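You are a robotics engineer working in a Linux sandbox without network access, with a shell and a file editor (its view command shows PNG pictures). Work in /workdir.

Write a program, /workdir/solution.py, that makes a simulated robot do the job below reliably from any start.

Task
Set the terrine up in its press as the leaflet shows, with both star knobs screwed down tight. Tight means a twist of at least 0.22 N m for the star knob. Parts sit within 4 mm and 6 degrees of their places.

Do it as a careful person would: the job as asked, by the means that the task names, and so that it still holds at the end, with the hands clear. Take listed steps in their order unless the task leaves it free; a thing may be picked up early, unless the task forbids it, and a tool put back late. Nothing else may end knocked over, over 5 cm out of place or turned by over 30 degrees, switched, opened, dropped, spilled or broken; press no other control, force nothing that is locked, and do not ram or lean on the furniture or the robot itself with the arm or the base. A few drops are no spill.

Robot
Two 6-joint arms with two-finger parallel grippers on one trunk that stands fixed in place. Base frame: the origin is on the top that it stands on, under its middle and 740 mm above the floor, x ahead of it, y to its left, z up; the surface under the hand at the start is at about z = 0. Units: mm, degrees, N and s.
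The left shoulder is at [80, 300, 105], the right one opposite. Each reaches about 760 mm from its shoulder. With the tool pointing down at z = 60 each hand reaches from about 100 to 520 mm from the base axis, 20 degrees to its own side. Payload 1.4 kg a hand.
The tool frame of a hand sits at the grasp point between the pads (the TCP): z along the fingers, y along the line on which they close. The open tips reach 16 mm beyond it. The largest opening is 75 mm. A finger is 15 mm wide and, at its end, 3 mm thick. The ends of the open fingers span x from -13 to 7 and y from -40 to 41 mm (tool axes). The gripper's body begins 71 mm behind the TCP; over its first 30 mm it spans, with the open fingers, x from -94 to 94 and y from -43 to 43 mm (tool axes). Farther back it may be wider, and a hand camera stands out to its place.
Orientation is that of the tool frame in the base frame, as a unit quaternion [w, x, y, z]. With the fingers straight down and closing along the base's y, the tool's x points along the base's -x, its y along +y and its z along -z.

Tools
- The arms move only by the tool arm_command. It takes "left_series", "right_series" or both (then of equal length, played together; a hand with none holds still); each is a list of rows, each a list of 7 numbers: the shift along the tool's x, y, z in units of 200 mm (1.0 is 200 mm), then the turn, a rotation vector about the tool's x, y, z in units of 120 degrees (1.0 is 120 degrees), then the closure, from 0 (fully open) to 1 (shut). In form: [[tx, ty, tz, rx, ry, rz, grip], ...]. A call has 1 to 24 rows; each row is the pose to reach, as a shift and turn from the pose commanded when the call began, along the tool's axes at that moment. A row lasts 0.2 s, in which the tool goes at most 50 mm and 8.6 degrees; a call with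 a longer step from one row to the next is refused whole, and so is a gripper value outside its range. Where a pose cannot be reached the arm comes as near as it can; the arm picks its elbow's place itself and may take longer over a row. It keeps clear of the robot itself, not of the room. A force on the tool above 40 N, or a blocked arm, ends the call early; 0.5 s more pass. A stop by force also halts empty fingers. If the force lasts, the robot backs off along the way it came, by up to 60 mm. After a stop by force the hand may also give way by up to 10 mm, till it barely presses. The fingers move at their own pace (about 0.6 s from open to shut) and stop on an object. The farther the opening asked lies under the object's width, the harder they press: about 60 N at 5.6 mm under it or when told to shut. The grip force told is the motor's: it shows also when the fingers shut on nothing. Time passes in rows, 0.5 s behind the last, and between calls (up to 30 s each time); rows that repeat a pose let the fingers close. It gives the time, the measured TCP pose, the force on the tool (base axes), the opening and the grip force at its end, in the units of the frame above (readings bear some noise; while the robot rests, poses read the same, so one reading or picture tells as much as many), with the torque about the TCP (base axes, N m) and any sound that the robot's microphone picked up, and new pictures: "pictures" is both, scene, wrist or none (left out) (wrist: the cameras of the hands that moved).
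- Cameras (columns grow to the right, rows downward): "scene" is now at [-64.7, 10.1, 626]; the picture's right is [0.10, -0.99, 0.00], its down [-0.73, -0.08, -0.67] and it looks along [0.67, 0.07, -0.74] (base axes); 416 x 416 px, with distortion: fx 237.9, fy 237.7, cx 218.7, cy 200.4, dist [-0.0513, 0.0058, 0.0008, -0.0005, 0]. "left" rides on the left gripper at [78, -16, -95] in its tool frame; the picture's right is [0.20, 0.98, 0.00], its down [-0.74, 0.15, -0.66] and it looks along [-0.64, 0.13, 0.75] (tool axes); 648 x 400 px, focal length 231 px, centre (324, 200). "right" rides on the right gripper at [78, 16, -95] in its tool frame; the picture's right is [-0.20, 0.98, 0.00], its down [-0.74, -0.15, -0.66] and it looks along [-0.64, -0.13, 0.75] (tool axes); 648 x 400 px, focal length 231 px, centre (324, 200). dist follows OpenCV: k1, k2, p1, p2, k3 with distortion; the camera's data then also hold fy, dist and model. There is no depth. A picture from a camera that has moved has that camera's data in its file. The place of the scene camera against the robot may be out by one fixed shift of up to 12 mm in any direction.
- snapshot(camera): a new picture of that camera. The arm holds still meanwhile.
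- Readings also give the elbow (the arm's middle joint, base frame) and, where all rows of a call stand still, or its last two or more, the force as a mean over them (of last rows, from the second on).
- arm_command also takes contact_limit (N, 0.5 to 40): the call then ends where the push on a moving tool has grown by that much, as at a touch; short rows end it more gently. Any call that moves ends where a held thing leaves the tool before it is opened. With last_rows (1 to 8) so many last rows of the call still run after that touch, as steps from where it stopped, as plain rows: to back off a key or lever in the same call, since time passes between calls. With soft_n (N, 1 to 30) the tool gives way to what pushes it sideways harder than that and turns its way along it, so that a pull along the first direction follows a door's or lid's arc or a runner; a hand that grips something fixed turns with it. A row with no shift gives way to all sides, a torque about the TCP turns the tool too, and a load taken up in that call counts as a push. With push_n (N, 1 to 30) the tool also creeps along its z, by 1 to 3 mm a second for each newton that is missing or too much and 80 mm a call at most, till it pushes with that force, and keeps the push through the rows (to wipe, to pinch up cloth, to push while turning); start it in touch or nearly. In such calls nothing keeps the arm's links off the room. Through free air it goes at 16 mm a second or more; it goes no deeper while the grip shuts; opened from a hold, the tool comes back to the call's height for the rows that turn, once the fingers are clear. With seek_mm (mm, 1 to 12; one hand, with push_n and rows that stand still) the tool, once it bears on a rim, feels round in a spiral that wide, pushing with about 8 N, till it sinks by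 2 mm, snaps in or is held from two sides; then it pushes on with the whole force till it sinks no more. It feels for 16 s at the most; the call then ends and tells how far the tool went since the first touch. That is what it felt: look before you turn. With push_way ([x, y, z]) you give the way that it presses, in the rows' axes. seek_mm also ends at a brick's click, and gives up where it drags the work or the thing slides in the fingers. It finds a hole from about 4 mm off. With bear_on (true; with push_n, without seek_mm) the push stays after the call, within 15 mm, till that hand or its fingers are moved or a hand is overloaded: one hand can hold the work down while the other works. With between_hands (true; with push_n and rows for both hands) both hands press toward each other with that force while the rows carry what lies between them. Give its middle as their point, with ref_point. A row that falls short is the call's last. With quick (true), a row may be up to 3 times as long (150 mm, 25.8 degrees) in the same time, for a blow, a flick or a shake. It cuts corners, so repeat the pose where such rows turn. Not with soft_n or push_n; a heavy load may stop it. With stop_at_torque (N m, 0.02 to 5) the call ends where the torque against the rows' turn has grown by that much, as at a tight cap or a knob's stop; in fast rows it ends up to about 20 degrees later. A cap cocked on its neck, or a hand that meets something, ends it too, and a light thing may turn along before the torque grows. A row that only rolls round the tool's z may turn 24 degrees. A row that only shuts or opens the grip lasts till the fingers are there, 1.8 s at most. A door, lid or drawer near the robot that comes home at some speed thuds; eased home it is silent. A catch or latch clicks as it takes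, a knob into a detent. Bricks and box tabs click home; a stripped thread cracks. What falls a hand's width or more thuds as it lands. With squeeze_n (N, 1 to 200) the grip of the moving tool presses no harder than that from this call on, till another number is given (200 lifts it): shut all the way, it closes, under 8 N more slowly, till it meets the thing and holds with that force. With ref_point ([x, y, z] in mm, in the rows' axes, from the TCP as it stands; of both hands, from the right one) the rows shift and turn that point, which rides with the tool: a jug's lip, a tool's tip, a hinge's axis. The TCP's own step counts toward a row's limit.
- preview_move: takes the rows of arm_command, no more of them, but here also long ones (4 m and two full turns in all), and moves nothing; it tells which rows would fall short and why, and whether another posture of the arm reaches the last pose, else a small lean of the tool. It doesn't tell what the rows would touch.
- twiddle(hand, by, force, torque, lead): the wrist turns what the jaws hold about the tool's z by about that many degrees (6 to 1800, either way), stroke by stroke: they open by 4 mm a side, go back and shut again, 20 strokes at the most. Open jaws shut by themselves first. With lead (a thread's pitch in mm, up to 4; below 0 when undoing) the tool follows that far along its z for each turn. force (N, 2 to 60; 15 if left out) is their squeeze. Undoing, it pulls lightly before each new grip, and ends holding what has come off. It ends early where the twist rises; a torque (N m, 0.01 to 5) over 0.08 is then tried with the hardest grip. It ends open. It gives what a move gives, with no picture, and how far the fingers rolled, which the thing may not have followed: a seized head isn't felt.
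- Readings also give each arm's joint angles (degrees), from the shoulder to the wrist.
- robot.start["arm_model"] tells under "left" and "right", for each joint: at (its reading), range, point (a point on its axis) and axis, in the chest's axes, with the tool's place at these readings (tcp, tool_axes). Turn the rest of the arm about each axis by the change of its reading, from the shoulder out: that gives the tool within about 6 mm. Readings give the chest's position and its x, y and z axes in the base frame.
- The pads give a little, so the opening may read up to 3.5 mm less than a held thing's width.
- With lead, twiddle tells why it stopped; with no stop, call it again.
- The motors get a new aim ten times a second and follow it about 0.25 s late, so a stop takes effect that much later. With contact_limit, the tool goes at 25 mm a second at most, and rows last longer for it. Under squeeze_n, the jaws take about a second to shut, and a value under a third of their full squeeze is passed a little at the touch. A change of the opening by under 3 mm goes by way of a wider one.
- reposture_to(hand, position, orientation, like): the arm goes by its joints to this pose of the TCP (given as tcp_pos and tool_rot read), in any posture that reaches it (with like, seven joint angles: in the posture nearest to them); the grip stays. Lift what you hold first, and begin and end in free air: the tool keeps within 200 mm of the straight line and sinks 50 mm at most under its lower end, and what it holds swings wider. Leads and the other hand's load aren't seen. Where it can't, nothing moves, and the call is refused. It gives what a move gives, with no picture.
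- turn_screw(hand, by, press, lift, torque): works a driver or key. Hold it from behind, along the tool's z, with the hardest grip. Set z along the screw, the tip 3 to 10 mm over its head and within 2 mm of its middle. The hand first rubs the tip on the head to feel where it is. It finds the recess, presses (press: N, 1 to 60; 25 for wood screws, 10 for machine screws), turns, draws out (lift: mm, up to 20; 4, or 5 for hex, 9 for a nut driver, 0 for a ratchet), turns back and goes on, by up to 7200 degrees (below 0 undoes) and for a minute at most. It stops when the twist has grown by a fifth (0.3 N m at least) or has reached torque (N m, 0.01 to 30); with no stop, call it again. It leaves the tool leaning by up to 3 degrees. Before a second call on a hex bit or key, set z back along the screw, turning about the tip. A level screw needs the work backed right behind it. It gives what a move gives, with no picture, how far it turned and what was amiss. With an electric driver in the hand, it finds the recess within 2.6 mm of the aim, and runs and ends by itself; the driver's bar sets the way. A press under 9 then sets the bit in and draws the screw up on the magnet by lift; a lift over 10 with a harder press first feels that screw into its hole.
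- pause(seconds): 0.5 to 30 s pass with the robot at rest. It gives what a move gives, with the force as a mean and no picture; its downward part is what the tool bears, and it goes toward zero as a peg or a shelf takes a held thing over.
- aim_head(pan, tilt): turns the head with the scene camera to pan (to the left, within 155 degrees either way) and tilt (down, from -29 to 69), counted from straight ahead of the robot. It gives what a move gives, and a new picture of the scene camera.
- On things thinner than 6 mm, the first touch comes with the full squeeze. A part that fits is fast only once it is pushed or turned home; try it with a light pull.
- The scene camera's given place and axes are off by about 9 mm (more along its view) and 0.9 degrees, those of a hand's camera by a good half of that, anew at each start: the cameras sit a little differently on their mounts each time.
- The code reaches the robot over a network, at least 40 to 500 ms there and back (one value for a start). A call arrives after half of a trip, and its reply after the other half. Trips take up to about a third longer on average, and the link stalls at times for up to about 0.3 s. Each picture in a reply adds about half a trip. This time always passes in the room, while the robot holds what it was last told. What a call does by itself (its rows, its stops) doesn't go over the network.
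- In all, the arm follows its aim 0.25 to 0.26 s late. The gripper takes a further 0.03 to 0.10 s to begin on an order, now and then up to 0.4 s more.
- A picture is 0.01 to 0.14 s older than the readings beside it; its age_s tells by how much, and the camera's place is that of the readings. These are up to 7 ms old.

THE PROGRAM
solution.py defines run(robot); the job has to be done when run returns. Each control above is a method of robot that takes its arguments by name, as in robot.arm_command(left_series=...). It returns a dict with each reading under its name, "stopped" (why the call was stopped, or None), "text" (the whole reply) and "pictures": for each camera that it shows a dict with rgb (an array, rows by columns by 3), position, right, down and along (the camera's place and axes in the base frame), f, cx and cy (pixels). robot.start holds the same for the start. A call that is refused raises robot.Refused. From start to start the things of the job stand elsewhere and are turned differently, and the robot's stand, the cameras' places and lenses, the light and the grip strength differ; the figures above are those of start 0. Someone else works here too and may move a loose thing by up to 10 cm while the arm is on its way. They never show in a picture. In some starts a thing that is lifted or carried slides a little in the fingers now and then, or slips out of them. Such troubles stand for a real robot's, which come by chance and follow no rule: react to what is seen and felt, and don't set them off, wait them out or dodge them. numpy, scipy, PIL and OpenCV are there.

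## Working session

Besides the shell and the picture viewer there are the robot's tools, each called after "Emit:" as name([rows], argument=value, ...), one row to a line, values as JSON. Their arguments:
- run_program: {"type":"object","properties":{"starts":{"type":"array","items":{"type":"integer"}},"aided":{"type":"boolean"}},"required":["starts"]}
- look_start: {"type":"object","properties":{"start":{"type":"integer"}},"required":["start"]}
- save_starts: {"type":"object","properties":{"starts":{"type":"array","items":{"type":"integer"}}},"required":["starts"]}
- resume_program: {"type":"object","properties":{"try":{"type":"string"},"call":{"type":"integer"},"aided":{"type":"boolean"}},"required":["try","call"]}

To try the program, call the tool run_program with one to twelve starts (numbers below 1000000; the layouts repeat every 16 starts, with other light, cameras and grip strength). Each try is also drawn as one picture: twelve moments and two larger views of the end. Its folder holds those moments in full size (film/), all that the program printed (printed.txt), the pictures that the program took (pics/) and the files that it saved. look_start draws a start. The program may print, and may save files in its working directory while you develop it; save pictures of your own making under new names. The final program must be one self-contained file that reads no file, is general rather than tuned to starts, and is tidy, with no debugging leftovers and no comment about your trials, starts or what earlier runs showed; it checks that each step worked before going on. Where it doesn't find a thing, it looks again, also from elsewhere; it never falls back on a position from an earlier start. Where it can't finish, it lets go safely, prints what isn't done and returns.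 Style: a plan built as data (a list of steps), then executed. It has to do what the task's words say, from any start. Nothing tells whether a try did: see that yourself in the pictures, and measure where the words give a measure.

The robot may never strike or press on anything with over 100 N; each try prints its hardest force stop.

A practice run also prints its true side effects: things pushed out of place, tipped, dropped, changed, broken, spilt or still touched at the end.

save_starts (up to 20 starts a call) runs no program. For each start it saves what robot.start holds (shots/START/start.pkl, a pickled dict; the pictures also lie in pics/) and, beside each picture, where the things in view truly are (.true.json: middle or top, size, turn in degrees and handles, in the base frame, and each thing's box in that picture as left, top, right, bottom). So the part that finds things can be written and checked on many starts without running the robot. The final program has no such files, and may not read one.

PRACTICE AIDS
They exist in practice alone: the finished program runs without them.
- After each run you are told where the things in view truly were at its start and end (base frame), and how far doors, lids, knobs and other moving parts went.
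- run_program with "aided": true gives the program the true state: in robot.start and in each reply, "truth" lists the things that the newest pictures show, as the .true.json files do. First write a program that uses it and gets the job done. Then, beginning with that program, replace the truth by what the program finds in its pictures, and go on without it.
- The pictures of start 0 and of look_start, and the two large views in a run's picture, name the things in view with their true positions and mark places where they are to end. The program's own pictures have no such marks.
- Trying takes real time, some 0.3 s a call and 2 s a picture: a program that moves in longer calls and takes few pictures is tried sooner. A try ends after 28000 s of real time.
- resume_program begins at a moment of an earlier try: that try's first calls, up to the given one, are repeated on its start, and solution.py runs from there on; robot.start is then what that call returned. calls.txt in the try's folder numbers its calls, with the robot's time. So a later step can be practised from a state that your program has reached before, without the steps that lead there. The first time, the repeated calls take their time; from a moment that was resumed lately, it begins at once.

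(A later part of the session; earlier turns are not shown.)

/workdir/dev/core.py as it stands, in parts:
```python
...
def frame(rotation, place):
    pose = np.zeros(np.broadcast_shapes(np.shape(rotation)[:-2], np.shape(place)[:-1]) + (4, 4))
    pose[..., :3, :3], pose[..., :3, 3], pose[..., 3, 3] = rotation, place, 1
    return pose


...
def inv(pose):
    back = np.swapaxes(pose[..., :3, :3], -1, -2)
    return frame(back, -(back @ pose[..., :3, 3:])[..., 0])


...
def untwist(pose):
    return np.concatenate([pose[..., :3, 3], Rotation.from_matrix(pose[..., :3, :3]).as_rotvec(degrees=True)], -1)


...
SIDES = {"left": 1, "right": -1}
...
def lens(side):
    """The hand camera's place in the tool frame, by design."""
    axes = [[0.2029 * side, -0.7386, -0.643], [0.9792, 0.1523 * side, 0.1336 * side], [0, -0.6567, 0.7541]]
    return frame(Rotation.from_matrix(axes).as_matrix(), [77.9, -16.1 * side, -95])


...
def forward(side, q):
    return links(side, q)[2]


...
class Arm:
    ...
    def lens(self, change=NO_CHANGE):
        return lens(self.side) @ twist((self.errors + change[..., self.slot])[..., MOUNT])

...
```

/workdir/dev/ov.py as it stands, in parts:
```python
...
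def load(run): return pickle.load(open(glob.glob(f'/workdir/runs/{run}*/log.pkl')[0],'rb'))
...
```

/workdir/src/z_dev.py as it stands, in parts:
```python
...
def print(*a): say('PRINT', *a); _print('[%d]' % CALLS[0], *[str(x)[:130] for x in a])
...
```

View /workdir/v/a.png

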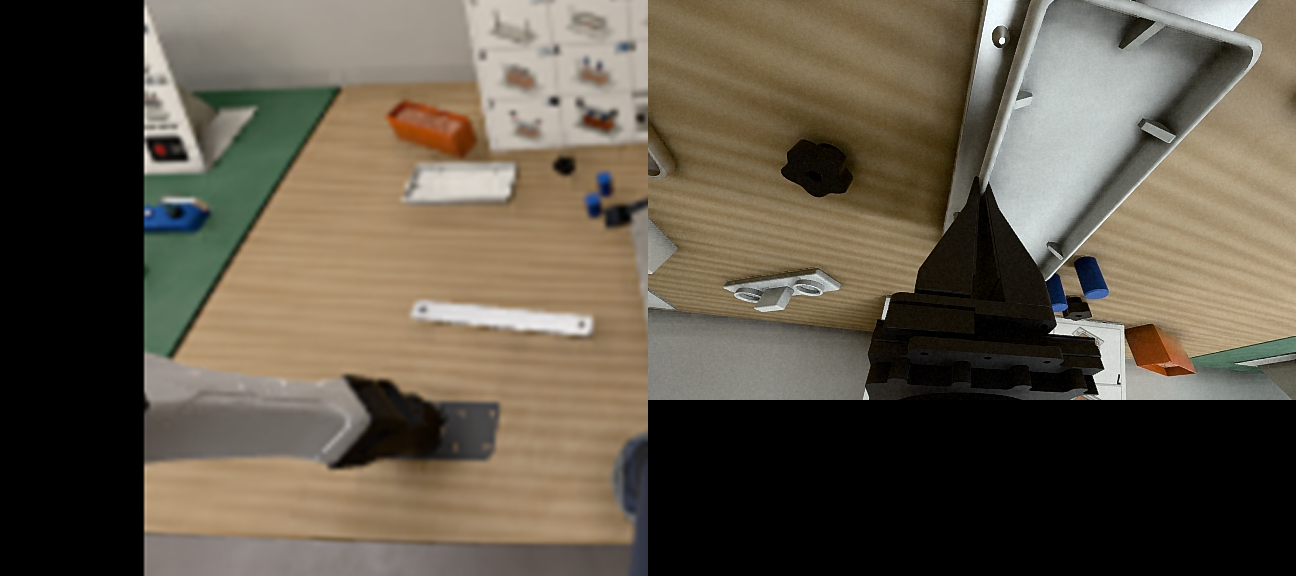

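```bash
cd /workdir/dev; cat > t4.py <<'E'
from ov import *
import json
def pp(d): return frame(Rotation.from_matrix(np.array([d["right"], d["down"], d["along"]], float).T).as_matrix(), d["position"])
for i in range(0,16,3):
    s=pickle.load(open(f'/workdir/shots/{i}/start.pkl','rb'))
    print(i,*[untwist(inv(lens(SIDES[h]))@inv(frame(Rotation.from_quat(np.roll(s[h+'_tool_rot'],-1)).as_matrix(),s[h+'_tcp_pos']))@pp(s['pictures'][h])) for h in SIDES])
for f in sorted(glob.glob('/workdir/runs/015*/log.pkl')):
    L=pickle.load(open(f,'rb'));D={h:[] for h in SIDES};q={}
    for e in L:
        if e['kind']=='move': q[e['h']]=e['q']
        if e['kind']=='obs' and e['h'] in q: D[e['h']].append(untwist(inv(lens(SIDES[e['h']]))@inv(forward(SIDES[e['h']],q[e['h']]))@pp(e['data'])));d=e['data']
    print(f[-15:-8],*[(np.mean(D[h],0).round(1),np.std(D[h],0).max().round(2)) for h in SIDES if D[h]],d['f'],d['cx'],d['rgb'].shape)
print(d['position'],d['right'],d.keys())
E
python3 t4.py | sed 's/array//g;s/np.float64//g'; grep -h "fingers\*" ../runs/015*/say.txt | cut -c1-90
```

```text
0 [-0.04  0.13  0.07  0.03  0.01 -0.08] [ 0.01 -0.27 -0.06 -0.05  0.04 -0.06]
3 [ 0.35  0.19  0.11  0.02 -0.08 -0.08] [ 0.22 -0.11  0.09  0.08  0.02 -0.05]
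6 [ 0.45  0.49  0.14  0.05 -0.01 -0.05] [ 0.2  -0.42 -0.22  0.05  0.05 -0.05]
9 [ 0.02  0.14 -0.    0.01  0.02 -0.02] [ 0.21  0.02  0.2  -0.03  0.01 -0.02]
12 [ 0.03  0.76  0.72  0.11 -0.05  0.13] [ 0.2   0.08  0.29  0.07 -0.03  0.12]
15 [-0.81  0.16 -0.36 -0.13  0.01 -0.04] [-0.05  0.18  0.29 -0.12  0.13  0.07]
start16 (([-0.4,  0.1, -0.1,  0. ,  0. , -0. ]), (0.2)) (([-0.1, -0.1,  0.2, -0. ,  0.1,  0. ]), (0.18)) 231.4 324.0 (400, 648, 3)
start17 (([ 0.1,  0.2,  0.2, -0.1, -0. ,  0. ]), (0.26)) (([ 0. , -0.1,  0.2, -0. , -0. , -0. ]), (0.21)) 231.4 324.0 (400, 648, 3)
start19 (([-0.1,  0.2, -0.4, -0. , -0. , -0.1]), (0.36)) (([-0.1, -0.1, -0. ,  0.1,  0. , -0.1]), (0.2)) 231.4 324.0 (400, 648, 3)
start20 (([-0.2,  0.1, -0.2, -0. , -0. , -0. ]), (0.24)) (([-0. , -0.1,  0. ,  0. , -0.1,  0. ]), (0.21)) 231.4 324.0 (400, 648, 3)
start21 (([-0.3, -0.1, 11.3, -0. , -0. ,  0. ]), (0.29)) (([ 0.2, -0.2,  0.3, -0. , -0. ,  0. ]), (0.21)) 231.4 324.0 (400, 648, 3)
start22 (([-0.2,  0.3,  0. , -0. ,  0. , -0.1]), (0.32)) 231.4 324.0 (400, 648, 3)
start23 (([ 0.3,  0.3,  0.1, -0. , -0. , -0. ]), (0.22)) (([ 0.3, -0.6,  0.1,  0. ,  0. , -0. ]), (0.16)) 231.4 324.0 (400, 648, 3)
start24 (([ 0.1,  0.1, -0.2, -0.1, -0.1, -0. ]), (0.23)) (([ 0. , -0.1,  0.1, -0. , -0.1, -0. ]), (0.19)) 231.4 324.0 (400, 648, 3)
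start26 (([-0.1,  0.3, -0.2, -0. ,  0. , -0.1]), (0.37)) (([-0.1, -0.3,  0. ,  0.1,  0.1, -0. ]), (0.22)) 231.4 324.0 (400, 648, 3)
start27 (([-0.2, -0.1, -0.3,  0. ,  0. ,  0. ]), (0.22)) (([ 0. , -0.1,  0.1,  0. ,  0. ,  0. ]), (0.16)) 231.4 324.0 (400, 648, 3)
start29 (([-0.1,  0.2, -0.2,  0. ,  0. , -0. ]), (0.24)) (([ 0.1, -0.2,  0.1,  0. ,  0. ,  0. ]), (0.22)) 231.4 324.0 (400, 648, 3)
start31 (([-0.2,  0.1,  0.2, -0. , -0.1,  0. ]), (0.19)) (([ 0.1, -0.1,  0.2,  0. , -0.1,  0. ]), (0.21)) 231.4 324.0 (400, 648, 3)
[ 291.8 -327.8  250.5] [-0.41  0.91  0.1 ] dict_keys(['position', 'right', 'down', 'along', 'f', 'cx', 'cy', 'age_s', 'rgb'])
[10]    obs left fingers* OK s0.90 l965 [ 0.9 -9.5 -6.5  0.3 -0.7 -0.2] at [322.7 128.2 16
[66]    obs right fingers* OK s0.94 l812 [ 2.4 -4.2  5.3 -0.4  0.3  0. ] at [ 357.5 -163.3
[9]    obs right fingers* OK s0.91 l811 [-4.7 -0.8  3.1  0.2 -0.2  0.5] at [ 347.  -280.8 
[47]    obs left fingers* OK s0.93 l902 [ 0.2  0.8 -5.1 -0.2 -0.4 -0.1] at [415.1 -53.2 20
[10]    obs left fingers* OK s0.92 l846 [-9.2 -6.  -1.6  0.1 -0.1  0.1] at [407.1 169.1 18
[75]    obs right fingers* OK s0.92 l946 [ 6.8  7.6 -2.2  0.2  0.1 -0.2] at [405.9 -71.4 2
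[10]    obs right fingers* OK s0.96 l834 [-0.5 -0.4  2.8  0.2 -0.6 -0.1] at [ 353.  -200.9
[22]    obs left fingers* OK s0.96 l786 [-7.1 -0.4  5.6  0.6 -0.6 -0.2] at [363.8  33.6 20
[10]    obs right fingers* OK s0.86 l761 [-7.3  8.9 12.9 -0.6 -0.2 -0.6] at [ 331.7 -130.3
[24]    obs left fingers* OK s0.93 l746 [-9.8  6.7  8.  -0.2 -1.1 -0.3] at [263.   59.  20
[10]    obs left fingers* OK s0.93 l843 [-1.4  3.2 -0.5 -0.6  0.1  0.6] at [294.9 258.8 16
[10]    obs left fingers* OK s0.93 l788 [-1.   1.5  8.   0.2  0.2  0.2] at [374.8 101.7 18
[76]    obs right fingers* OK s0.93 l833 [ 0.9  3.3  5.8  0.6 -0.4 -0. ] at [ 404.6 -126.9
[10]    obs left fingers* OK s0.93 l839 [-1.2  0.   1.6  0.1 -0.1 -0.2] at [346.3 212.9 16
[73]    obs right fingers* OK s0.93 l820 [-6.8 -2.  -0.3 -0.5 -0.3  0.3] at [387.9 -67.3 1
[10]    obs right fingers* OK s0.91 l1051 [  3.1   8.9 -12.7  -0.1  -0.2   0.1] at [ 329.5
[22]    obs left fingers* OK s0.94 l790 [-7.3 -1.   5.3 -0.  -0.4 -0.4] at [265.9 -32.6 21
[10]    obs right fingers* OK s0.93 l858 [ 3.5  2.3  3.4 -0.1 -0.2  0.4] at [ 288.8 -129.2
[23]    obs left fingers* OK s0.96 l802 [-2.4  3.8  4.3  0.2 -0.3 -0.4] at [308.  107.6 18
[10]    obs right fingers* OK s0.94 l931 [ 7.   0.3 -3.6 -0.1 -0.2  0.6] at [ 262.9 -281.9
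[46]    obs left fingers* OK s0.92 l888 [ 3.5 -0.1 -1.3 -0.  -0.4  0.4] at [375.4  14.1 17
[10]    obs right fingers* OK s0.93 l868 [-4.3 -0.8 -4.3 -0.3 -0.1 -0.1] at [ 269.5 -255.1
[44]    obs left fingers* OK s0.93 l834 [-2.3  0.9  1.4 -0.3 -0.2 -0.4] at [338.5  25.1 18
```

```bash
cd /workdir; ls; wc -l src/*.py; cat mk.sh; cat src/a_geometry.py src/b_parts.py
```

```text
__pycache__
dev
mk.sh
old
pics
runs
shots
solution.py
src
start0
v
  168 src/a_geometry.py
  155 src/b_parts.py
  173 src/c_vision.py
  124 src/d_belief.py
  209 src/e_arm.py
   95 src/f_room.py
  173 src/g_planner.py
  370 src/i_job.py
   80 src/z_dev.py
 1547 total
#!/bin/bash
# mk.sh [extra files]: development build
cd /workdir/src; cat [a-i]_*.py z_dev.py "$@" > ../solution.py; cat [a-i]_*.py > ../dev/core.py; python3 -m py_compile ../solution.py
"""Sets a terrine up in its press: tray, mould, plate, two blocks, bar and two star knobs.

The head camera finds the parts.  The hand cameras measure them against models of their edges, and a
Kalman filter turns these measurements into the places of the parts and the errors of the arms.
Lengths are in mm, angles in degrees, and poses are 4 x 4 matrices in the base frame.
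"""
from collections import namedtuple
from itertools import product

import cv2
import numpy as np
from scipy import ndimage
from scipy.spatial.transform import Rotation


class Trouble(Exception):
    """An action did not work out; the step may try again."""


# ---------------------------------------------------------------- geometry

X, Y, Z = 0, 1, 2
norm = np.linalg.norm


def frame(rotation, place):
    pose = np.zeros(np.broadcast_shapes(np.shape(rotation)[:-2], np.shape(place)[:-1]) + (4, 4))
    pose[..., :3, :3], pose[..., :3, 3], pose[..., 3, 3] = rotation, place, 1
    return pose


def shift(x=0, y=0, z=0):
    return frame(np.eye(3), np.stack(np.broadcast_arrays(x, y, z), -1))


def turn(axis, angle):
    pose = np.tile(np.eye(4), np.shape(angle) + (1, 1))
    i, j = (axis + 1) % 3, (axis + 2) % 3
    pose[..., i, i] = pose[..., j, j] = np.cos(np.radians(angle))
    pose[..., j, i] = np.sin(np.radians(angle))
    pose[..., i, j] = -pose[..., j, i]
    return pose


def inv(pose):
    back = np.swapaxes(pose[..., :3, :3], -1, -2)
    return frame(back, -(back @ pose[..., :3, 3:])[..., 0])


def twist(six):
    """The pose that a shift and a rotation vector describe."""
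    six = np.asarray(six, float)
    return frame(Rotation.from_rotvec(six[..., 3:], degrees=True).as_matrix(), six[..., :3])


def untwist(pose):
    return np.concatenate([pose[..., :3, 3], Rotation.from_matrix(pose[..., :3, :3]).as_rotvec(degrees=True)], -1)


def put(pose, points):
    return points @ np.swapaxes(pose[..., :3, :3], -1, -2) + pose[..., None, :3, 3]


def yaw_of(pose):
    return np.degrees(np.arctan2(pose[1, 0], pose[0, 0]))


def tilt_of(pose):
    """How far the z axis of a pose leans from upright."""
    return np.degrees(np.arccos(np.clip(pose[..., 2, 2], -1, 1)))


def upright(pose, height):
    return shift(*pose[:2, 3], height) @ turn(Z, yaw_of(pose))


# ---------------------------------------------------------------- the arms' build

SIDES = {"left": 1, "right": -1}
LOWEST = np.array([-148, -88, 22, -88, 2, -118.0])
HIGHEST = np.array([148, 118, 175, 88, 178, 118.0])
UPPER_ARM, FOREARM, FOREARM_BEND = 264.0, np.hypot(245, 60), np.degrees(np.arctan2(60, 245))
DOWN = turn(Y, 180)
WRIST_TO_TOOL = DOWN @ shift(44, 0, 166.3)
PARKED = np.array([-138, 15, 72, 85, 90, 0.0])
READY = np.array([0, -5, 72, 85, 90, 0.0])
STIFFNESS = np.array([1.4, 1.4, 1.4, 0.17, 0.17, 0.17])  # N m per degree


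def shoulder(side):
    return shift(60, 300 * side, 105)


def lens(side):
    """The hand camera's place in the tool frame, by design."""
    axes = [[0.2029 * side, -0.7386, -0.643], [0.9792, 0.1523 * side, 0.1336 * side], [0, -0.6567, 0.7541]]
    return frame(Rotation.from_matrix(axes).as_matrix(), [77.9, -16.1 * side, -95])


def links(side, q):
    """The frames of forearm, wrist and tool at the joint angles q."""
    upper = shoulder(side) @ turn(Z, -side * q[..., 0]) @ shift(20) @ turn(Y, q[..., 1])
    forearm = upper @ shift(z=UPPER_ARM) @ turn(Y, q[..., 2] - 90)
    wrist = forearm @ shift(245, 0, 60) @ turn(Y, q[..., 3] - 90) @ shift(z=-74)
    return forearm, wrist, wrist @ turn(X, side * (q[..., 4] - 90)) @ turn(Z, side * q[..., 5]) @ WRIST_TO_TOOL


def forward(side, q):
    return links(side, q)[2]


def backward(side, tool):
    """The joint angles for a tool pose; out of reach, they break the joints' limits."""
    wrist = inv(shoulder(side)) @ tool @ inv(WRIST_TO_TOOL)
    swing = np.degrees(np.arctan2(wrist[..., 1, 3], wrist[..., 0, 3]))
    wrist = turn(Z, -swing) @ wrist
    pitch = np.arctan2(wrist[..., 0, 2], wrist[..., 2, 2])
    lean = np.degrees(np.arcsin(np.clip(-wrist[..., 1, 2], -1, 1)))
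    roll = np.degrees(np.arctan2(wrist[..., 1, 0], wrist[..., 1, 1]))
    out, up = wrist[..., 0, 3] - 20 + 74 * np.sin(pitch), wrist[..., 2, 3] + 74 * np.cos(pitch)
    span = np.hypot(out, up)
    rise = np.arccos(np.clip((UPPER_ARM ** 2 + span ** 2 - FOREARM ** 2) / (2 * UPPER_ARM * span), -1, 1))
    bend = np.arccos(np.clip((span ** 2 - UPPER_ARM ** 2 - FOREARM ** 2) / (2 * UPPER_ARM * FOREARM), -1, 1))
    lift, elbow = np.degrees(np.arctan2(out, up) - rise), np.degrees(bend) + FOREARM_BEND
    return np.stack([-side * swing, lift, elbow, np.degrees(pitch) + 180 - lift - elbow,
                     90 + side * lean, side * roll], -1)


def outreach(q):
    """How far the wrist is from the arm's upright axis."""
    out = 20 + UPPER_ARM * np.sin(np.radians(q[..., 1])) - 74 * np.sin(np.radians(q[..., 1:4].sum(-1) - 180))
    return out + FOREARM * np.sin(np.radians(q[..., 1] + q[..., 2] - FOREARM_BEND))


def leeway(q):
    """Degrees left to the nearest limit; a wrist close to the arm's own axis counts as one."""
    return np.minimum(np.minimum(q - LOWEST, HIGHEST - q).min(-1), (outreach(q) - 70) / 5)


def deadband(q):
    """How far friction keeps each joint behind its aim; the shoulder's grows with its burden."""
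    return np.array([0.22, 0.1 + 0.0017 * outreach(q), 0.55, 0.5, 0.48, 0.4])


# Outlines of the left hand's shut fingers as its camera sees them; the right hand is their mirror image.
FINGER_OUTLINES = (
    (-1, [(-61.44, -3.62, -49.2), (-16.78, -0.47, 0.65), (-2.16, -0.04, 13.51), (6.47, -0.35, 15.39),
          (6.66, -2.75, 15.73), (7.05, -7.51, -12.07), (6.92, -25.25, -54.24), (6.75, -25.31, -62.06),
          (-41.59, -24.98, -62.1)]),
    (1, [(5.3, 24.22, -68.56), (6.12, 23.55, -49.12), (6.78, 7.37, -11.61), (6.94, 2.64, 15.53),
         (5.63, 0.37, 16.02), (-6.98, -0.14, 12.63), (-50.03, 2.18, -36.74), (7.97, -35.47, -64.38),
         (-13.44, -35.88, -65.01)]))
FINGER_TIP = np.array([[7, 0, 16], [-2, 0, 15], [-8, 0, 11.5], [-17, 0, 0.5]])
FINGER_BALLS = np.array([
    (5, 1.5, 14, 2), (-1, 1.5, 13, 2), (-7, 2, 9, 2), (4, 2.5, 5, 3), (-5, 2.5, 1, 3), (-14, 2.5, -1, 3),
    (2, 4, -10, 5), (-11, 4, -11, 5), (-23, 4, -13, 5), (0, 7, -26, 8), (-17, 7, -27, 8), (-34, 6, -28, 7),
    (-3, 12, -46, 13), (-26, 12, -47, 13), (-50, 10, -49, 11), (-70, 10, -57, 11), (-86, 10, -64, 10)])
HAND_BALLS = np.array([(x, y, -83, 17) for x in (-82, -57, -32, -8) for y in (-31, 0, 31)]
                      + [(-44, 0, z, 33) for z in (-112, -140, -170)]
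                      + [(90, -18, -111, 24), (58, -12, -116, 16), (30, -6, -121, 16), (2, 0, -126, 16)])
WRIST_BALLS = np.array([(0, 0, 0, 40), (0, 0, 74, 42), (68, 0, 0, 40), (40, 0, 50, 35)])
FOREARM_BALLS = np.array([(x, 0, 60, 38) for x in (50, 100, 150, 200)] + [(0, 0, 0, 50)])
FINE = 4.0  # balls round what is placed finely, the fingers and their load, count as so much smaller


def hand_balls(side, opening):
    fingers = [(FINGER_BALLS + (0, opening / 2, 0, -FINE)) * (1, s, 1, 1) for s in (-1, 1)]
    return np.vstack(fingers + [HAND_BALLS * (1, side, 1, 1)])


# ---------------------------------------------------------------- models of the parts

LIGHT, DARK, BLUE, ORANGE, METAL = range(5)  # what an edge has on its inner side
ALWAYS, FAR, NEAR = 0, -1, 1  # the side of a part on which an edge shows


def outline(a, b, r, x=0.0, step=2.5):
    """Points round a rounded rectangle of half sizes a, b, counter-clockwise and evenly spaced."""
    angles = np.radians(np.linspace(0, 90, 12) + np.arange(0, 360, 90)[:, None])
    centres = np.array([(1, 1), (-1, 1), (-1, -1), (1, -1)]) * (a - r, b - r) + (x, 0)
    loop = (centres[:, None] + r * np.stack([np.cos(angles), np.sin(angles)], -1)).reshape(-1, 2)
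    loop = np.vstack([loop, loop[:1]])
    way = np.r_[0, np.cumsum(norm(np.diff(loop, axis=0), axis=1))]
    marks = np.linspace(0, way[-1], max(16, int(way[-1] / step)), endpoint=False)
    return np.stack([np.interp(marks, way, loop[:, 0]), np.interp(marks, way, loop[:, 1])], -1)


def circle(r, x=0.0):
    return outline(r, r, r, x, 2.0)


def prism(a, b, r, low, high, x=0.0, y=0.0):
    """An upright prism on a rounded rectangle."""
    return x, y, a, b, r, low, high


def walls(a, b, thick, high):
    return ([prism(a, thick / 2, 1, 0, high, y=s * (b - thick / 2)) for s in (-1, 1)]
            + [prism(thick / 2, b, 1, 0, high, x=s * (a - thick / 2)) for s in (-1, 1)])


class Shape:
    """The solid prisms of a part and the edges that a camera sees of it.

    loops: (points, height, contrast, side), where reversed points bound a hole.
    rods: (x, y, radius, low, high, contrast), upright cylinders that show their two flanks.
    """

    def __init__(self, prisms, loops, rods=()):
        self.prisms, self.rods, self.top = np.array(prisms, float), rods, loops[0][:2]
        self.height = self.prisms[:, 6].max()
        self.half = (abs(self.prisms[:, :2]) + self.prisms[:, 2:4]).max(0)
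        self.points = np.vstack([np.c_[xy, np.full(len(xy), z)] for xy, z, _, _ in loops])
        self.runs = np.vstack([np.c_[np.roll(xy, -1, 0) - np.roll(xy, 1, 0), np.zeros(len(xy))] / 2
                               for xy, *_ in loops])
        self.contrasts, self.sides = (np.concatenate([np.full(len(loop[0]), loop[k]) for loop in loops])
                                      for k in (2, 3))
        self.corners = np.array([(x + i * a * k, y + j * b * k, z) for x, y, a, b, r, *heights in prisms
                                 for k in [1 - 0.3 * r / max(a, b)]
                                 for i in (-1, 1) for j in (-1, 1) for z in heights])

    def edges(self, eye):
        """Points on the edges seen from the eye, the stretch that each stands for, and their contrasts."""
        facing = np.sign((np.cross(self.runs, (0, 0, 1)) * (eye - self.points)).sum(1))
        shown = (self.sides == ALWAYS) | (self.sides == facing)
        found = [(self.points[shown], self.runs[shown], self.contrasts[shown])]
        for x, y, r, low, high, contrast in self.rods:
            count = int((high - low) / 2.5)
            heights = low + (high - low) * (np.arange(count) + 0.5) / count
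            away = eye[:2] - (x, y)
            for s in (-1, 1):
                angle = np.arctan2(away[1], away[0]) + s * np.arccos(min(r / norm(away), 1))
                found.append((np.c_[np.tile((x + r * np.cos(angle), y + r * np.sin(angle)), (count, 1)), heights],
                              np.tile((0, 0, s * (high - low) / count), (count, 1)), np.full(count, contrast)))
        return [np.concatenate(column) for column in zip(*found)]

    def hides(self, eye, points, grow=None):
        """Which points lie behind the part; without grow, its own edges don't count as hidden."""
        x, y, a, b, r, low, high = self.prisms.T
        root = np.sqrt(0.5)
        axes = np.array([(1, 0, 0), (0, 1, 0), (root, root, 0), (root, -root, 0), (0, 0, 1)])
        slant = (a + b - 2 * r) * root + r
        half = np.c_[a, b, slant, slant, (high - low) / 2] + (-0.7 - 0.09 * r[:, None] if grow is None else grow)
        middle = (np.c_[x, y, (low + high) / 2] - eye) @ axes.T
        pace = 1 / ((points - eye) @ axes.T + 1e-9)[:, None]
        enter, leave = middle * pace - half * abs(pace), middle * pace + half * abs(pace)
        return (np.maximum(enter.max(-1), 0) < np.minimum(leave.min(-1), 1)).any(1)

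    def distance(self, points):
        x, y, a, b, r, low, high = self.prisms.T
        u, v = abs(points[..., :1] - x) - (a - r), abs(points[..., 1:2] - y) - (b - r)
        flat = np.hypot(np.maximum(u, 0), np.maximum(v, 0)) + np.minimum(np.maximum(u, v), 0) - r
        tall = abs(points[..., 2:] - (low + high) / 2) - (high - low) / 2
        return (np.hypot(np.maximum(flat, 0), np.maximum(tall, 0)) + np.minimum(np.maximum(flat, tall), 0)).min(-1)

    def balls(self):
        """Balls that fill the underside of the part, for when it is carried."""
        r = min(7, self.height / 2)
        spots = [np.linspace(r - half, half - r, 1 + int(np.ceil((half - r) / 10))) for half in self.half]
        return np.array([(x, y, r, r) for x in spots[0] for y in spots[1]])


STUD_X, STUD_TOP, RING_X = 118.1, 133.7, 48.0
ENDS = (-1, 1)
STAR = np.array([(18.9 + 2.37 * np.cos(5 * a)) * np.array([np.cos(a), np.sin(a)])
                 for a in np.radians(np.arange(0, 360, 6))])
LOBES = 14.7 * np.array([(np.cos(a), np.sin(a)) for a in np.radians(np.arange(0, 360, 72))])

SHAPES = {
    "press": Shape(
        [prism(135, 58, 1, 0, 10)]
        + [prism(r, r, r, low, high, s * STUD_X) for s in ENDS for r, low, high in ((7, 10, 110), (4, 110, STUD_TOP))],
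        [(outline(135, 57.75, 1), 10, METAL, ALWAYS)]
        + [(circle(r, s * STUD_X), z, METAL, FAR) for s in ENDS for r, z in ((7, 110.2), (3.8, STUD_TOP))],
        [(s * STUD_X, 0, r, low, high, METAL) for s in ENDS for r, low, high in ((7, 10, 110), (3.8, 110, STUD_TOP))]),
    "tray": Shape(
        [prism(95, 42.5, 8, 0, 3)] + walls(92, 42.5, 2.5, 20)[:2] + walls(95, 39.5, 2.5, 20)[2:],
        [(outline(95, 42.4, 8), 20, LIGHT, ALWAYS), (outline(92.3, 40, 5.8)[::-1], 20.3, LIGHT, ALWAYS)]),
    "mould": Shape(
        [prism(80, 27.7, 5, 0, 45)] + walls(78.5, 27.7, 3.5, 60)[:2] + walls(80, 26, 3.5, 60)[2:],
        [(outline(80, 27.65, 4.9), 60, ORANGE, FAR), (outline(76.95, 24.05, 2)[::-1], 59.3, ORANGE, FAR),
         (outline(79.3, 27, 4.9), 0, ORANGE, NEAR)]),
    "plate": Shape(
        [prism(75.5, 23.5, 2, 0, 9), prism(18, 7, 1.5, 9, 36)]
        + [prism(17.4, 17.4, 17.4, 9, 17.2, s * RING_X) for s in ENDS],
        [(outline(75.45, 23.5, 2), 9, LIGHT, ALWAYS), (outline(17.75, 6.75, 1.5), 36, LIGHT, FAR)]
        + [(ring, 17.25, LIGHT, side) for s in ENDS for ring, side in (
            (circle(17.47, s * RING_X), ALWAYS), (circle(14.5, s * RING_X)[::-1], FAR),
            (circle(15, s * RING_X)[::-1], NEAR))]),
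    "block": Shape(
        [prism(12.2, 12.2, 12.2, 0, 40)],
        [(circle(11.7), 39.9, DARK, FAR), (circle(12.17), 0.6, DARK, NEAR)], [(0, 0, 12.15, 2, 36, DARK)]),
    "bar": Shape(
        [prism(133, 14, 5, 0, 12)],
        [(outline(133, 14, 5), 11.9, METAL, ALWAYS)]
        + [(circle(4.25, s * STUD_X)[::-1], 11.7, METAL, ALWAYS) for s in ENDS]),
    "knob": Shape(
        [prism(16, 16, 16, 11, 23.7), prism(11.1, 11.1, 11.1, 0, 11)]
        + [prism(6.5, 6.5, 6.5, 11, 23.7, x, y) for x, y in LOBES],
        [(STAR, 23.7, DARK, FAR), (STAR, 11, DARK, NEAR), (circle(11.1), -0.3, DARK, NEAR),
         (circle(5.25)[::-1], 23.7, LIGHT, ALWAYS)],
        [(0, 0, 11.1, 0, 11, DARK)] + [(x, y, 6.5, 11, 23.7, DARK) for x, y in LOBES]),
}


class Fingers:
    """The silhouette of a hand's fingers, to be fitted like a Shape."""

    def __init__(self, side, width):
        points, runs = [], []
        for finger, corners in FINGER_OUTLINES:
            corners = (np.array(corners) + (0, finger * width / 2, 0)) * (1, side, 1)
            for start, end in zip(corners, corners[1:]):
                shares = np.linspace(0.15, 0.85, 2 + int(norm(end - start) / 3))[:, None]
                points.append(start + (end - start) * shares)
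                runs.append(np.tile(side * (end - start) / len(shares), (len(shares), 1)))
        self.points, self.runs = np.vstack(points), np.vstack(runs)

    def edges(self, eye):
        return self.points, self.runs, np.full(len(self.points), DARK)

    def hides(self, eye, points):
        return np.zeros(len(points), bool)
```

```bash
cd /workdir; cat src/c_vision.py src/d_belief.py
```

```text
# ---------------------------------------------------------------- pictures

RANDOM = np.random.default_rng(0)
# How each contrast mixes red, green and blue, in pictures scaled so that the table's wood is (1, 1, 1).
MIXES = np.array([(0, 0, 0.7), (-0.55, -0.45, 0), (-0.5, 0, 0.5), (1.6, -1.6, 0), (0.33, 0.33, 0.33)], np.float32)
FAINT = 0.035  # the slope per pixel at which an edge counts half
SWELL = 0.5  # pixels by which a picture may show things too large or small
Fit = namedtuple("Fit", "offset information support length")


def wood_colour(rgb):
    """The commonest warm colour of a picture."""
    image = cv2.GaussianBlur(rgb.astype(np.float32), (0, 0), 1) + 4
    red, yellow = np.log(image[..., 0] / image[..., 1]), np.log(image[..., 1] / image[..., 2])
    warm = (red + yellow > 0.33) & (red + yellow < 1.2) & (image[..., 0] > 70) & (red > 0) & (yellow > 0)
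    counts, marks, _ = np.histogram2d(red[warm], yellow[warm], 60, [[0, 0.9], [0, 0.9]])
    i, j = np.unravel_index(cv2.GaussianBlur(counts, (0, 0), 1.5).argmax(), counts.shape)
    return np.median(image[warm & (abs(red - marks[i]) < 0.07) & (abs(yellow - marks[j]) < 0.12)], 0)


def pick(image, pixels):
    pixels = pixels.astype(np.float32)
    return cv2.remap(image, pixels[..., 0], pixels[..., 1], cv2.INTER_LINEAR, borderMode=cv2.BORDER_REPLICATE)


class Picture:
    """One camera picture, with its colours taken against the table's wood."""

    def __init__(self, data, wood):
        self.data, self.size = data, np.array(data["rgb"].shape[1::-1])
        axes = np.array([data["right"], data["down"], data["along"]], float).T
        self.pose = frame(Rotation.from_matrix(axes).as_matrix(), data["position"])
        self.image = cv2.GaussianBlur((data["rgb"] / wood).astype(np.float32), (0, 0), 0.6)
        self.covered = np.zeros(self.image.shape[:2], np.uint8)
        self.fields = {}

    def project(self, points):
        """Pixels of points given in the camera's frame."""
        data, depth = self.data, np.maximum(points[..., 2], 5)
        x, y = np.clip(points[..., 0] / depth, -2, 2), np.clip(points[..., 1] / depth, -2, 2)
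        if data.get("dist") is not None:
            k1, k2, p1, p2, k3 = data["dist"][:5]
            r = x * x + y * y
            swell = 1 + r * (k1 + r * (k2 + r * k3))
            x, y = (x * swell + 2 * p1 * x * y + p2 * (r + 2 * x * x),
                    y * swell + 2 * p2 * x * y + p1 * (r + 2 * y * y))
        return np.stack([data["f"] * x + data["cx"], data.get("fy", data["f"]) * y + data["cy"]], -1) - 0.5

    def index(self, pixels):
        pixels = np.clip(pixels + 0.5, 0, self.size - 1).astype(int)
        return pixels[..., 1], pixels[..., 0]

    def shows(self, pixels):
        return ((pixels > 2) & (pixels < self.size - 3)).all(-1) & (self.covered[self.index(pixels)] == 0)

    def cover(self, points, margin):
        """Takes the hull of some points out of the picture."""
        hull = cv2.convexHull(self.project(points).round().astype(np.int32))
        cv2.fillConvexPoly(self.covered, hull, 1)
        cv2.polylines(self.covered, [hull], True, 1, 2 * margin)

    def field(self, contrast, blur):
        """Blurred directions of one contrast's edges, as complex numbers; for metal the angle is doubled."""
        if (contrast, blur) not in self.fields:
            level = cv2.GaussianBlur(self.image.mean(2), (0, 0), 2) + 0.2
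            slopes = []
            for mix in MIXES[[METAL, BLUE] if contrast == METAL else [contrast]]:
                mixed = self.image @ mix
                slopes.append((cv2.Sobel(mixed, -1, 1, 0) + 1j * cv2.Sobel(mixed, -1, 0, 1)) / (-8 * level))
            power = sum(abs(slope) ** 2 for slope in slopes)
            field = sum(slope ** 2 for slope in slopes) if contrast == METAL else slopes[0] * np.sqrt(power)
            field = field / (power + (1.5 * FAINT) ** 2) * (self.covered == 0)
            self.fields[contrast, blur] = (cv2.GaussianBlur(field.real, (0, 0), blur)
                                           + 1j * cv2.GaussianBlur(field.imag, (0, 0), blur))
        return self.fields[contrast, blur]

    def edges_near(self, pixels, outward, contrasts, reach):
        """For each model point: how far out the likeliest edge lies, and how clear it is."""
        steps = np.arange(-reach - 1, reach + 1.1, 0.5)
        line = pixels[:, None] + outward[:, None] * steps[:, None]
        along = (outward[:, ::-1] * (1, -1))[:, None]
        colours = sum(pick(self.image, line + k * along) for k in (-1, 0, 1)) / 3
        drop = (colours[:, :-2] - colours[:, 2:]) / (colours.mean((1, 2), keepdims=True) + 0.2)
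        slope = np.where((contrasts == METAL)[:, None], np.hypot(drop @ MIXES[METAL], drop @ MIXES[BLUE]),
                         np.maximum((drop * MIXES[contrasts][:, None]).sum(2), 0))
        before, here, after = slope[:, :-2], slope[:, 1:-1], slope[:, 2:]
        places = steps[2:-2] + np.clip((before - after) / np.minimum(before - 2 * here + after, -1e-9) / 4, -0.3, 0.3)
        clear = (here >= before) * (here > after) * here ** 2 / (here ** 2 + FAINT ** 2)
        clear = clear * np.minimum(here / 0.15, 1) ** 0.3 * np.exp(-(places / (0.4 * reach)) ** 2 / 2)
        best = np.arange(len(pixels)), clear.argmax(1)
        return places[best], clear[best]


class Sighting:
    """Fits a shape to one picture.  seen is its expected pose before the camera and spread the covariance
    of that pose in its own axes; others lists the (shape, pose before the camera) that may hide it."""

    def __init__(self, picture, shape, seen, spread, others=()):
        self.picture, self.shape, self.seen, self.spread, self.others = picture, shape, seen, spread, others

    def visible(self, offset):
        """The edge points in view: their places, pixels, outward normals, lengths in pixels and contrasts."""
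        pose = self.seen @ twist(offset)
        eye = inv(pose)[:3, 3]
        points, runs, contrasts = self.shape.edges(eye)
        before = put(pose, points)
        pixels = self.picture.project(before)
        keep = (before[:, 2] > 30) & self.picture.shows(pixels)
        beyond = eye + (points - eye) * np.where(contrasts == DARK, 2, 1)[:, None]
        keep[keep] = ~self.shape.hides(eye, beyond[keep])
        for shape, other in self.others:
            keep[keep] = ~shape.hides(inv(other)[:3, 3], put(inv(other), before[keep]), 0.8)
        points, pixels = points[keep], pixels[keep]
        along = self.picture.project(put(pose, points + runs[keep] / 10)) - pixels
        lengths = norm(along, axis=1) + 1e-9
        return points, pixels, along[:, ::-1] * (-1, 1) / lengths[:, None], lengths * 10, contrasts[keep]

    def guesses(self):
        """Offsets to start from: where the pose is uncertain, the best of many random ones."""
        points, pixels, outward, lengths, contrasts = self.visible(np.zeros(6))
        if len(points) < 8:
            return [], 0
        few = slice(None, None, 1 + len(points) // 120)
        points, pixels, normals, contrasts = points[few], pixels[few], outward[few] @ (1, 1j), contrasts[few]
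        root = np.linalg.cholesky(self.spread)

        def project(offsets):
            return self.picture.project(put(self.seen @ twist(offsets), points))

        stray = np.sqrt(((project(root.T) - pixels) ** 2).sum(0).mean())
        best, scale = np.zeros((1, 6)), 1.3
        while stray * scale > 1.2:
            blur = float(np.clip(round(stray * scale / 4), 1, 5))
            count = int(np.clip(400 * stray * scale, 1000, 6000))
            draws = best[RANDOM.integers(len(best), size=count)] + RANDOM.normal(size=(count, 6)) * scale
            rows, columns = self.picture.index(project(draws @ root.T))
            score = np.zeros(count)
            for contrast in set(contrasts):
                some = contrasts == contrast
                wanted = np.conj(normals[some] ** (2 if contrast == METAL else 1))
                found = self.picture.field(contrast, blur)[rows[:, some], columns[:, some]]
                score += np.maximum((found * wanted).real, 0) @ lengths[few][some]
            score *= np.exp(-0.006 * (draws ** 2).sum(1))
            best, scale = draws[np.argsort(-score)[:25]], scale / 3.5
        starts = []
        for offset in np.r_[best @ root.T]:
            if len(starts) < 3 and all(abs(project(offset) - project(start)).max() > 2 for start in starts):
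                starts.append(offset)
        return starts + [np.zeros(6)] * bool(1 < stray < 6), stray

    def refine(self, offset):
        """Moves the shape onto the edges nearby.  These may all seem a little swollen or shrunk."""
        prior, state = np.diag(np.full(7, 1 / SWELL ** 2)), np.r_[offset, 0]
        prior[:6, :6] = np.linalg.inv(self.spread)
        for reach in (5, 4, 3, 2.5, 2, 2):
            points, pixels, outward, lengths, contrasts = self.visible(state[:6])
            if len(points) < 8:
                return None
            misses, clear = self.picture.edges_near(pixels + outward * state[6], outward, contrasts, reach)
            nudged = self.picture.project(put(self.seen @ twist(state[:6] + np.eye(6) * 0.01), points))
            slopes = np.vstack([((nudged - pixels) * outward).sum(2) / 0.01, np.ones(len(points))])
            weighted = slopes * (clear * lengths / 4)
            known = weighted @ slopes.T
            state = state + np.linalg.solve(known + prior, weighted @ misses - prior @ state)
        information = known[:6, :6] - np.outer(known[6, :6], known[6, :6]) / (known + prior)[6, 6]
        return Fit(state[:6], information, clear @ lengths / lengths.sum(), lengths.sum())

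    def fit(self):
        fits = [fit for fit in map(self.refine, self.guesses()[0]) if fit]
        prior = np.linalg.inv(self.spread)
        return max(fits, key=lambda fit: fit.support - 0.004 * fit.offset @ prior @ fit.offset, default=None)


# ---------------------------------------------------------------- what the robot believes

NO_CHANGE = np.zeros(128)  # room for the whole state of the filter
FIT_ERROR = np.array([0.2, 0.2, 0.25, 0.15, 0.15, 0.08])
ON_TABLE = np.array([1, 1, 0.02, 0.02, 0.02, 0.6])
LEAST_SUPPORT = 0.45  # the share of its edges that a thing has to show


class Thing:
    """A part.  Its pose is in the frame of its carrier: a hand, the press or, with none, the base."""

    def __init__(self, belief, kind):
        self.kind, self.shape, self.part = kind, SHAPES.get(kind), PARTS.get(kind)
        self.pose, self.carrier = None, None
        self.slot = belief.enlist(self, np.ones(6))

    @property
    def held(self):
        return isinstance(self.carrier, Arm)

    @property
    def known(self):
        return self.pose is not None and (not isinstance(self.carrier, Thing) or self.carrier.known)

    def correct(self, change):
        if self.pose is not None:
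            self.pose = self.pose @ twist(change)

    def place(self, change=NO_CHANGE):
        pose = self.pose @ twist(change[..., self.slot])
        return self.carrier.place(change) @ pose if self.carrier else pose

    def scatter(self, sizes):
        """The covariance, in its own axes, of shifts and turns along and about its carrier's axes."""
        axes = np.kron(np.eye(2), self.pose[:3, :3].T)
        if self.held:
            axes = untwist(inv(self.pose) @ twist(np.eye(6) * 0.01) @ self.pose).T * 100
        return (axes * np.square(sizes)) @ axes.T


class Forecast:
    """What is expected of a pose that is a function of the filter's state, and how surely."""

    def __init__(self, belief, function):
        self.belief, self.function, self.pose = belief, function, function(NO_CHANGE)
        self.slopes = untwist(inv(self.pose) @ function(np.eye(len(belief.covariance)) * 0.01)).T * 100

    def spread(self):
        return self.slopes @ self.belief.covariance @ self.slopes.T + np.diag(FIT_ERROR ** 2)

    def learn(self, offset, information):
        """Takes in a measurement, given by the offset that is likeliest with it and by its information."""
        cross, spread = self.belief.covariance @ self.slopes.T, self.spread()
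        gain, change = cross @ np.linalg.inv(spread), np.zeros(len(cross))
        for _ in range(3):
            change += gain @ (offset - untwist(inv(self.pose) @ self.function(change)))
        drop = cross @ information @ np.linalg.solve(np.eye(6) + spread @ information, cross.T)
        self.belief.covariance -= (drop + drop.T) / 2
        for member in self.belief.members:
            member.correct(change[member.slot])


class Belief:
    """A Kalman filter over the errors of the cameras and arms and the poses of the things."""

    def __init__(self):
        self.members, self.covariance = [], np.zeros((0, 0))

    def enlist(self, member, sizes):
        first = len(self.covariance)
        self.members.append(member)
        self.covariance = np.pad(self.covariance, (0, len(sizes)))
        self.covariance[first:, first:] = np.diag(sizes ** 2)
        return np.arange(first, len(self.covariance))

    def fade(self, slot, keep, sizes):
        self.covariance[slot] *= keep
        self.covariance[:, slot] *= keep
        self.covariance[slot, slot] += (1 - keep ** 2) * np.square(sizes)

    def doubt(self, thing, sizes):
        """Allows that a thing has moved on its carrier."""
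        self.covariance[np.ix_(thing.slot, thing.slot)] += thing.scatter(sizes)

    def assume(self, thing, pose, sizes, carrier=None):
        thing.pose, thing.carrier = pose, carrier
        self.fade(thing.slot, 0, 0.01)
        self.doubt(thing, sizes)

    def hand_over(self, thing, carrier, sizes):
        """Gives a thing, where it is, to another carrier."""
        forecast = Forecast(self, lambda change: inv(carrier.place(change)) @ thing.place(change)
                            if carrier else thing.place(change))
        self.covariance[thing.slot] = forecast.slopes @ self.covariance
        self.covariance[:, thing.slot] = self.covariance @ forecast.slopes.T
        thing.pose, thing.carrier = forecast.pose, carrier
        self.doubt(thing, sizes)

    def constrain(self, thing, pose, sizes):
        """Learns that a thing has a pose on its carrier, give or take the sizes."""
        forecast = Forecast(self, lambda change: thing.pose @ twist(change[..., thing.slot]))
        spread, slack = forecast.spread(), thing.scatter(sizes)
        forecast.learn(spread @ np.linalg.solve(spread + slack, untwist(inv(thing.pose) @ pose)), np.linalg.inv(slack))

    def observe(self, eye, picture, thing, others=(), drift=None):
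        """Measures a thing in a picture, also allowing for a drift.

        Tells whether it is there, or None if too little of it is in view.
        """
        forecast = Forecast(self, lambda change: inv(eye.camera(picture, change)) @ thing.place(change))
        others = [(other.shape, forecast.pose @ inv(thing.place()) @ other.place()) for other in others]
        fit = Sighting(picture, thing.shape, forecast.pose, forecast.spread(), others).fit()
        if not fit or fit.length < 25:
            return None
        if drift is not None and fit.support < 0.85:
            moved = Sighting(picture, thing.shape, forecast.pose, forecast.spread() + thing.scatter(drift), others).fit()
            if moved and moved.length > 0.7 * fit.length and moved.support > max(fit.support, LEAST_SUPPORT) + 0.1:
                fit = moved
                self.doubt(thing, drift)
        if fit.support > LEAST_SUPPORT:
            forecast.learn(fit.offset, fit.information)
        return bool(fit.support > LEAST_SUPPORT)
```

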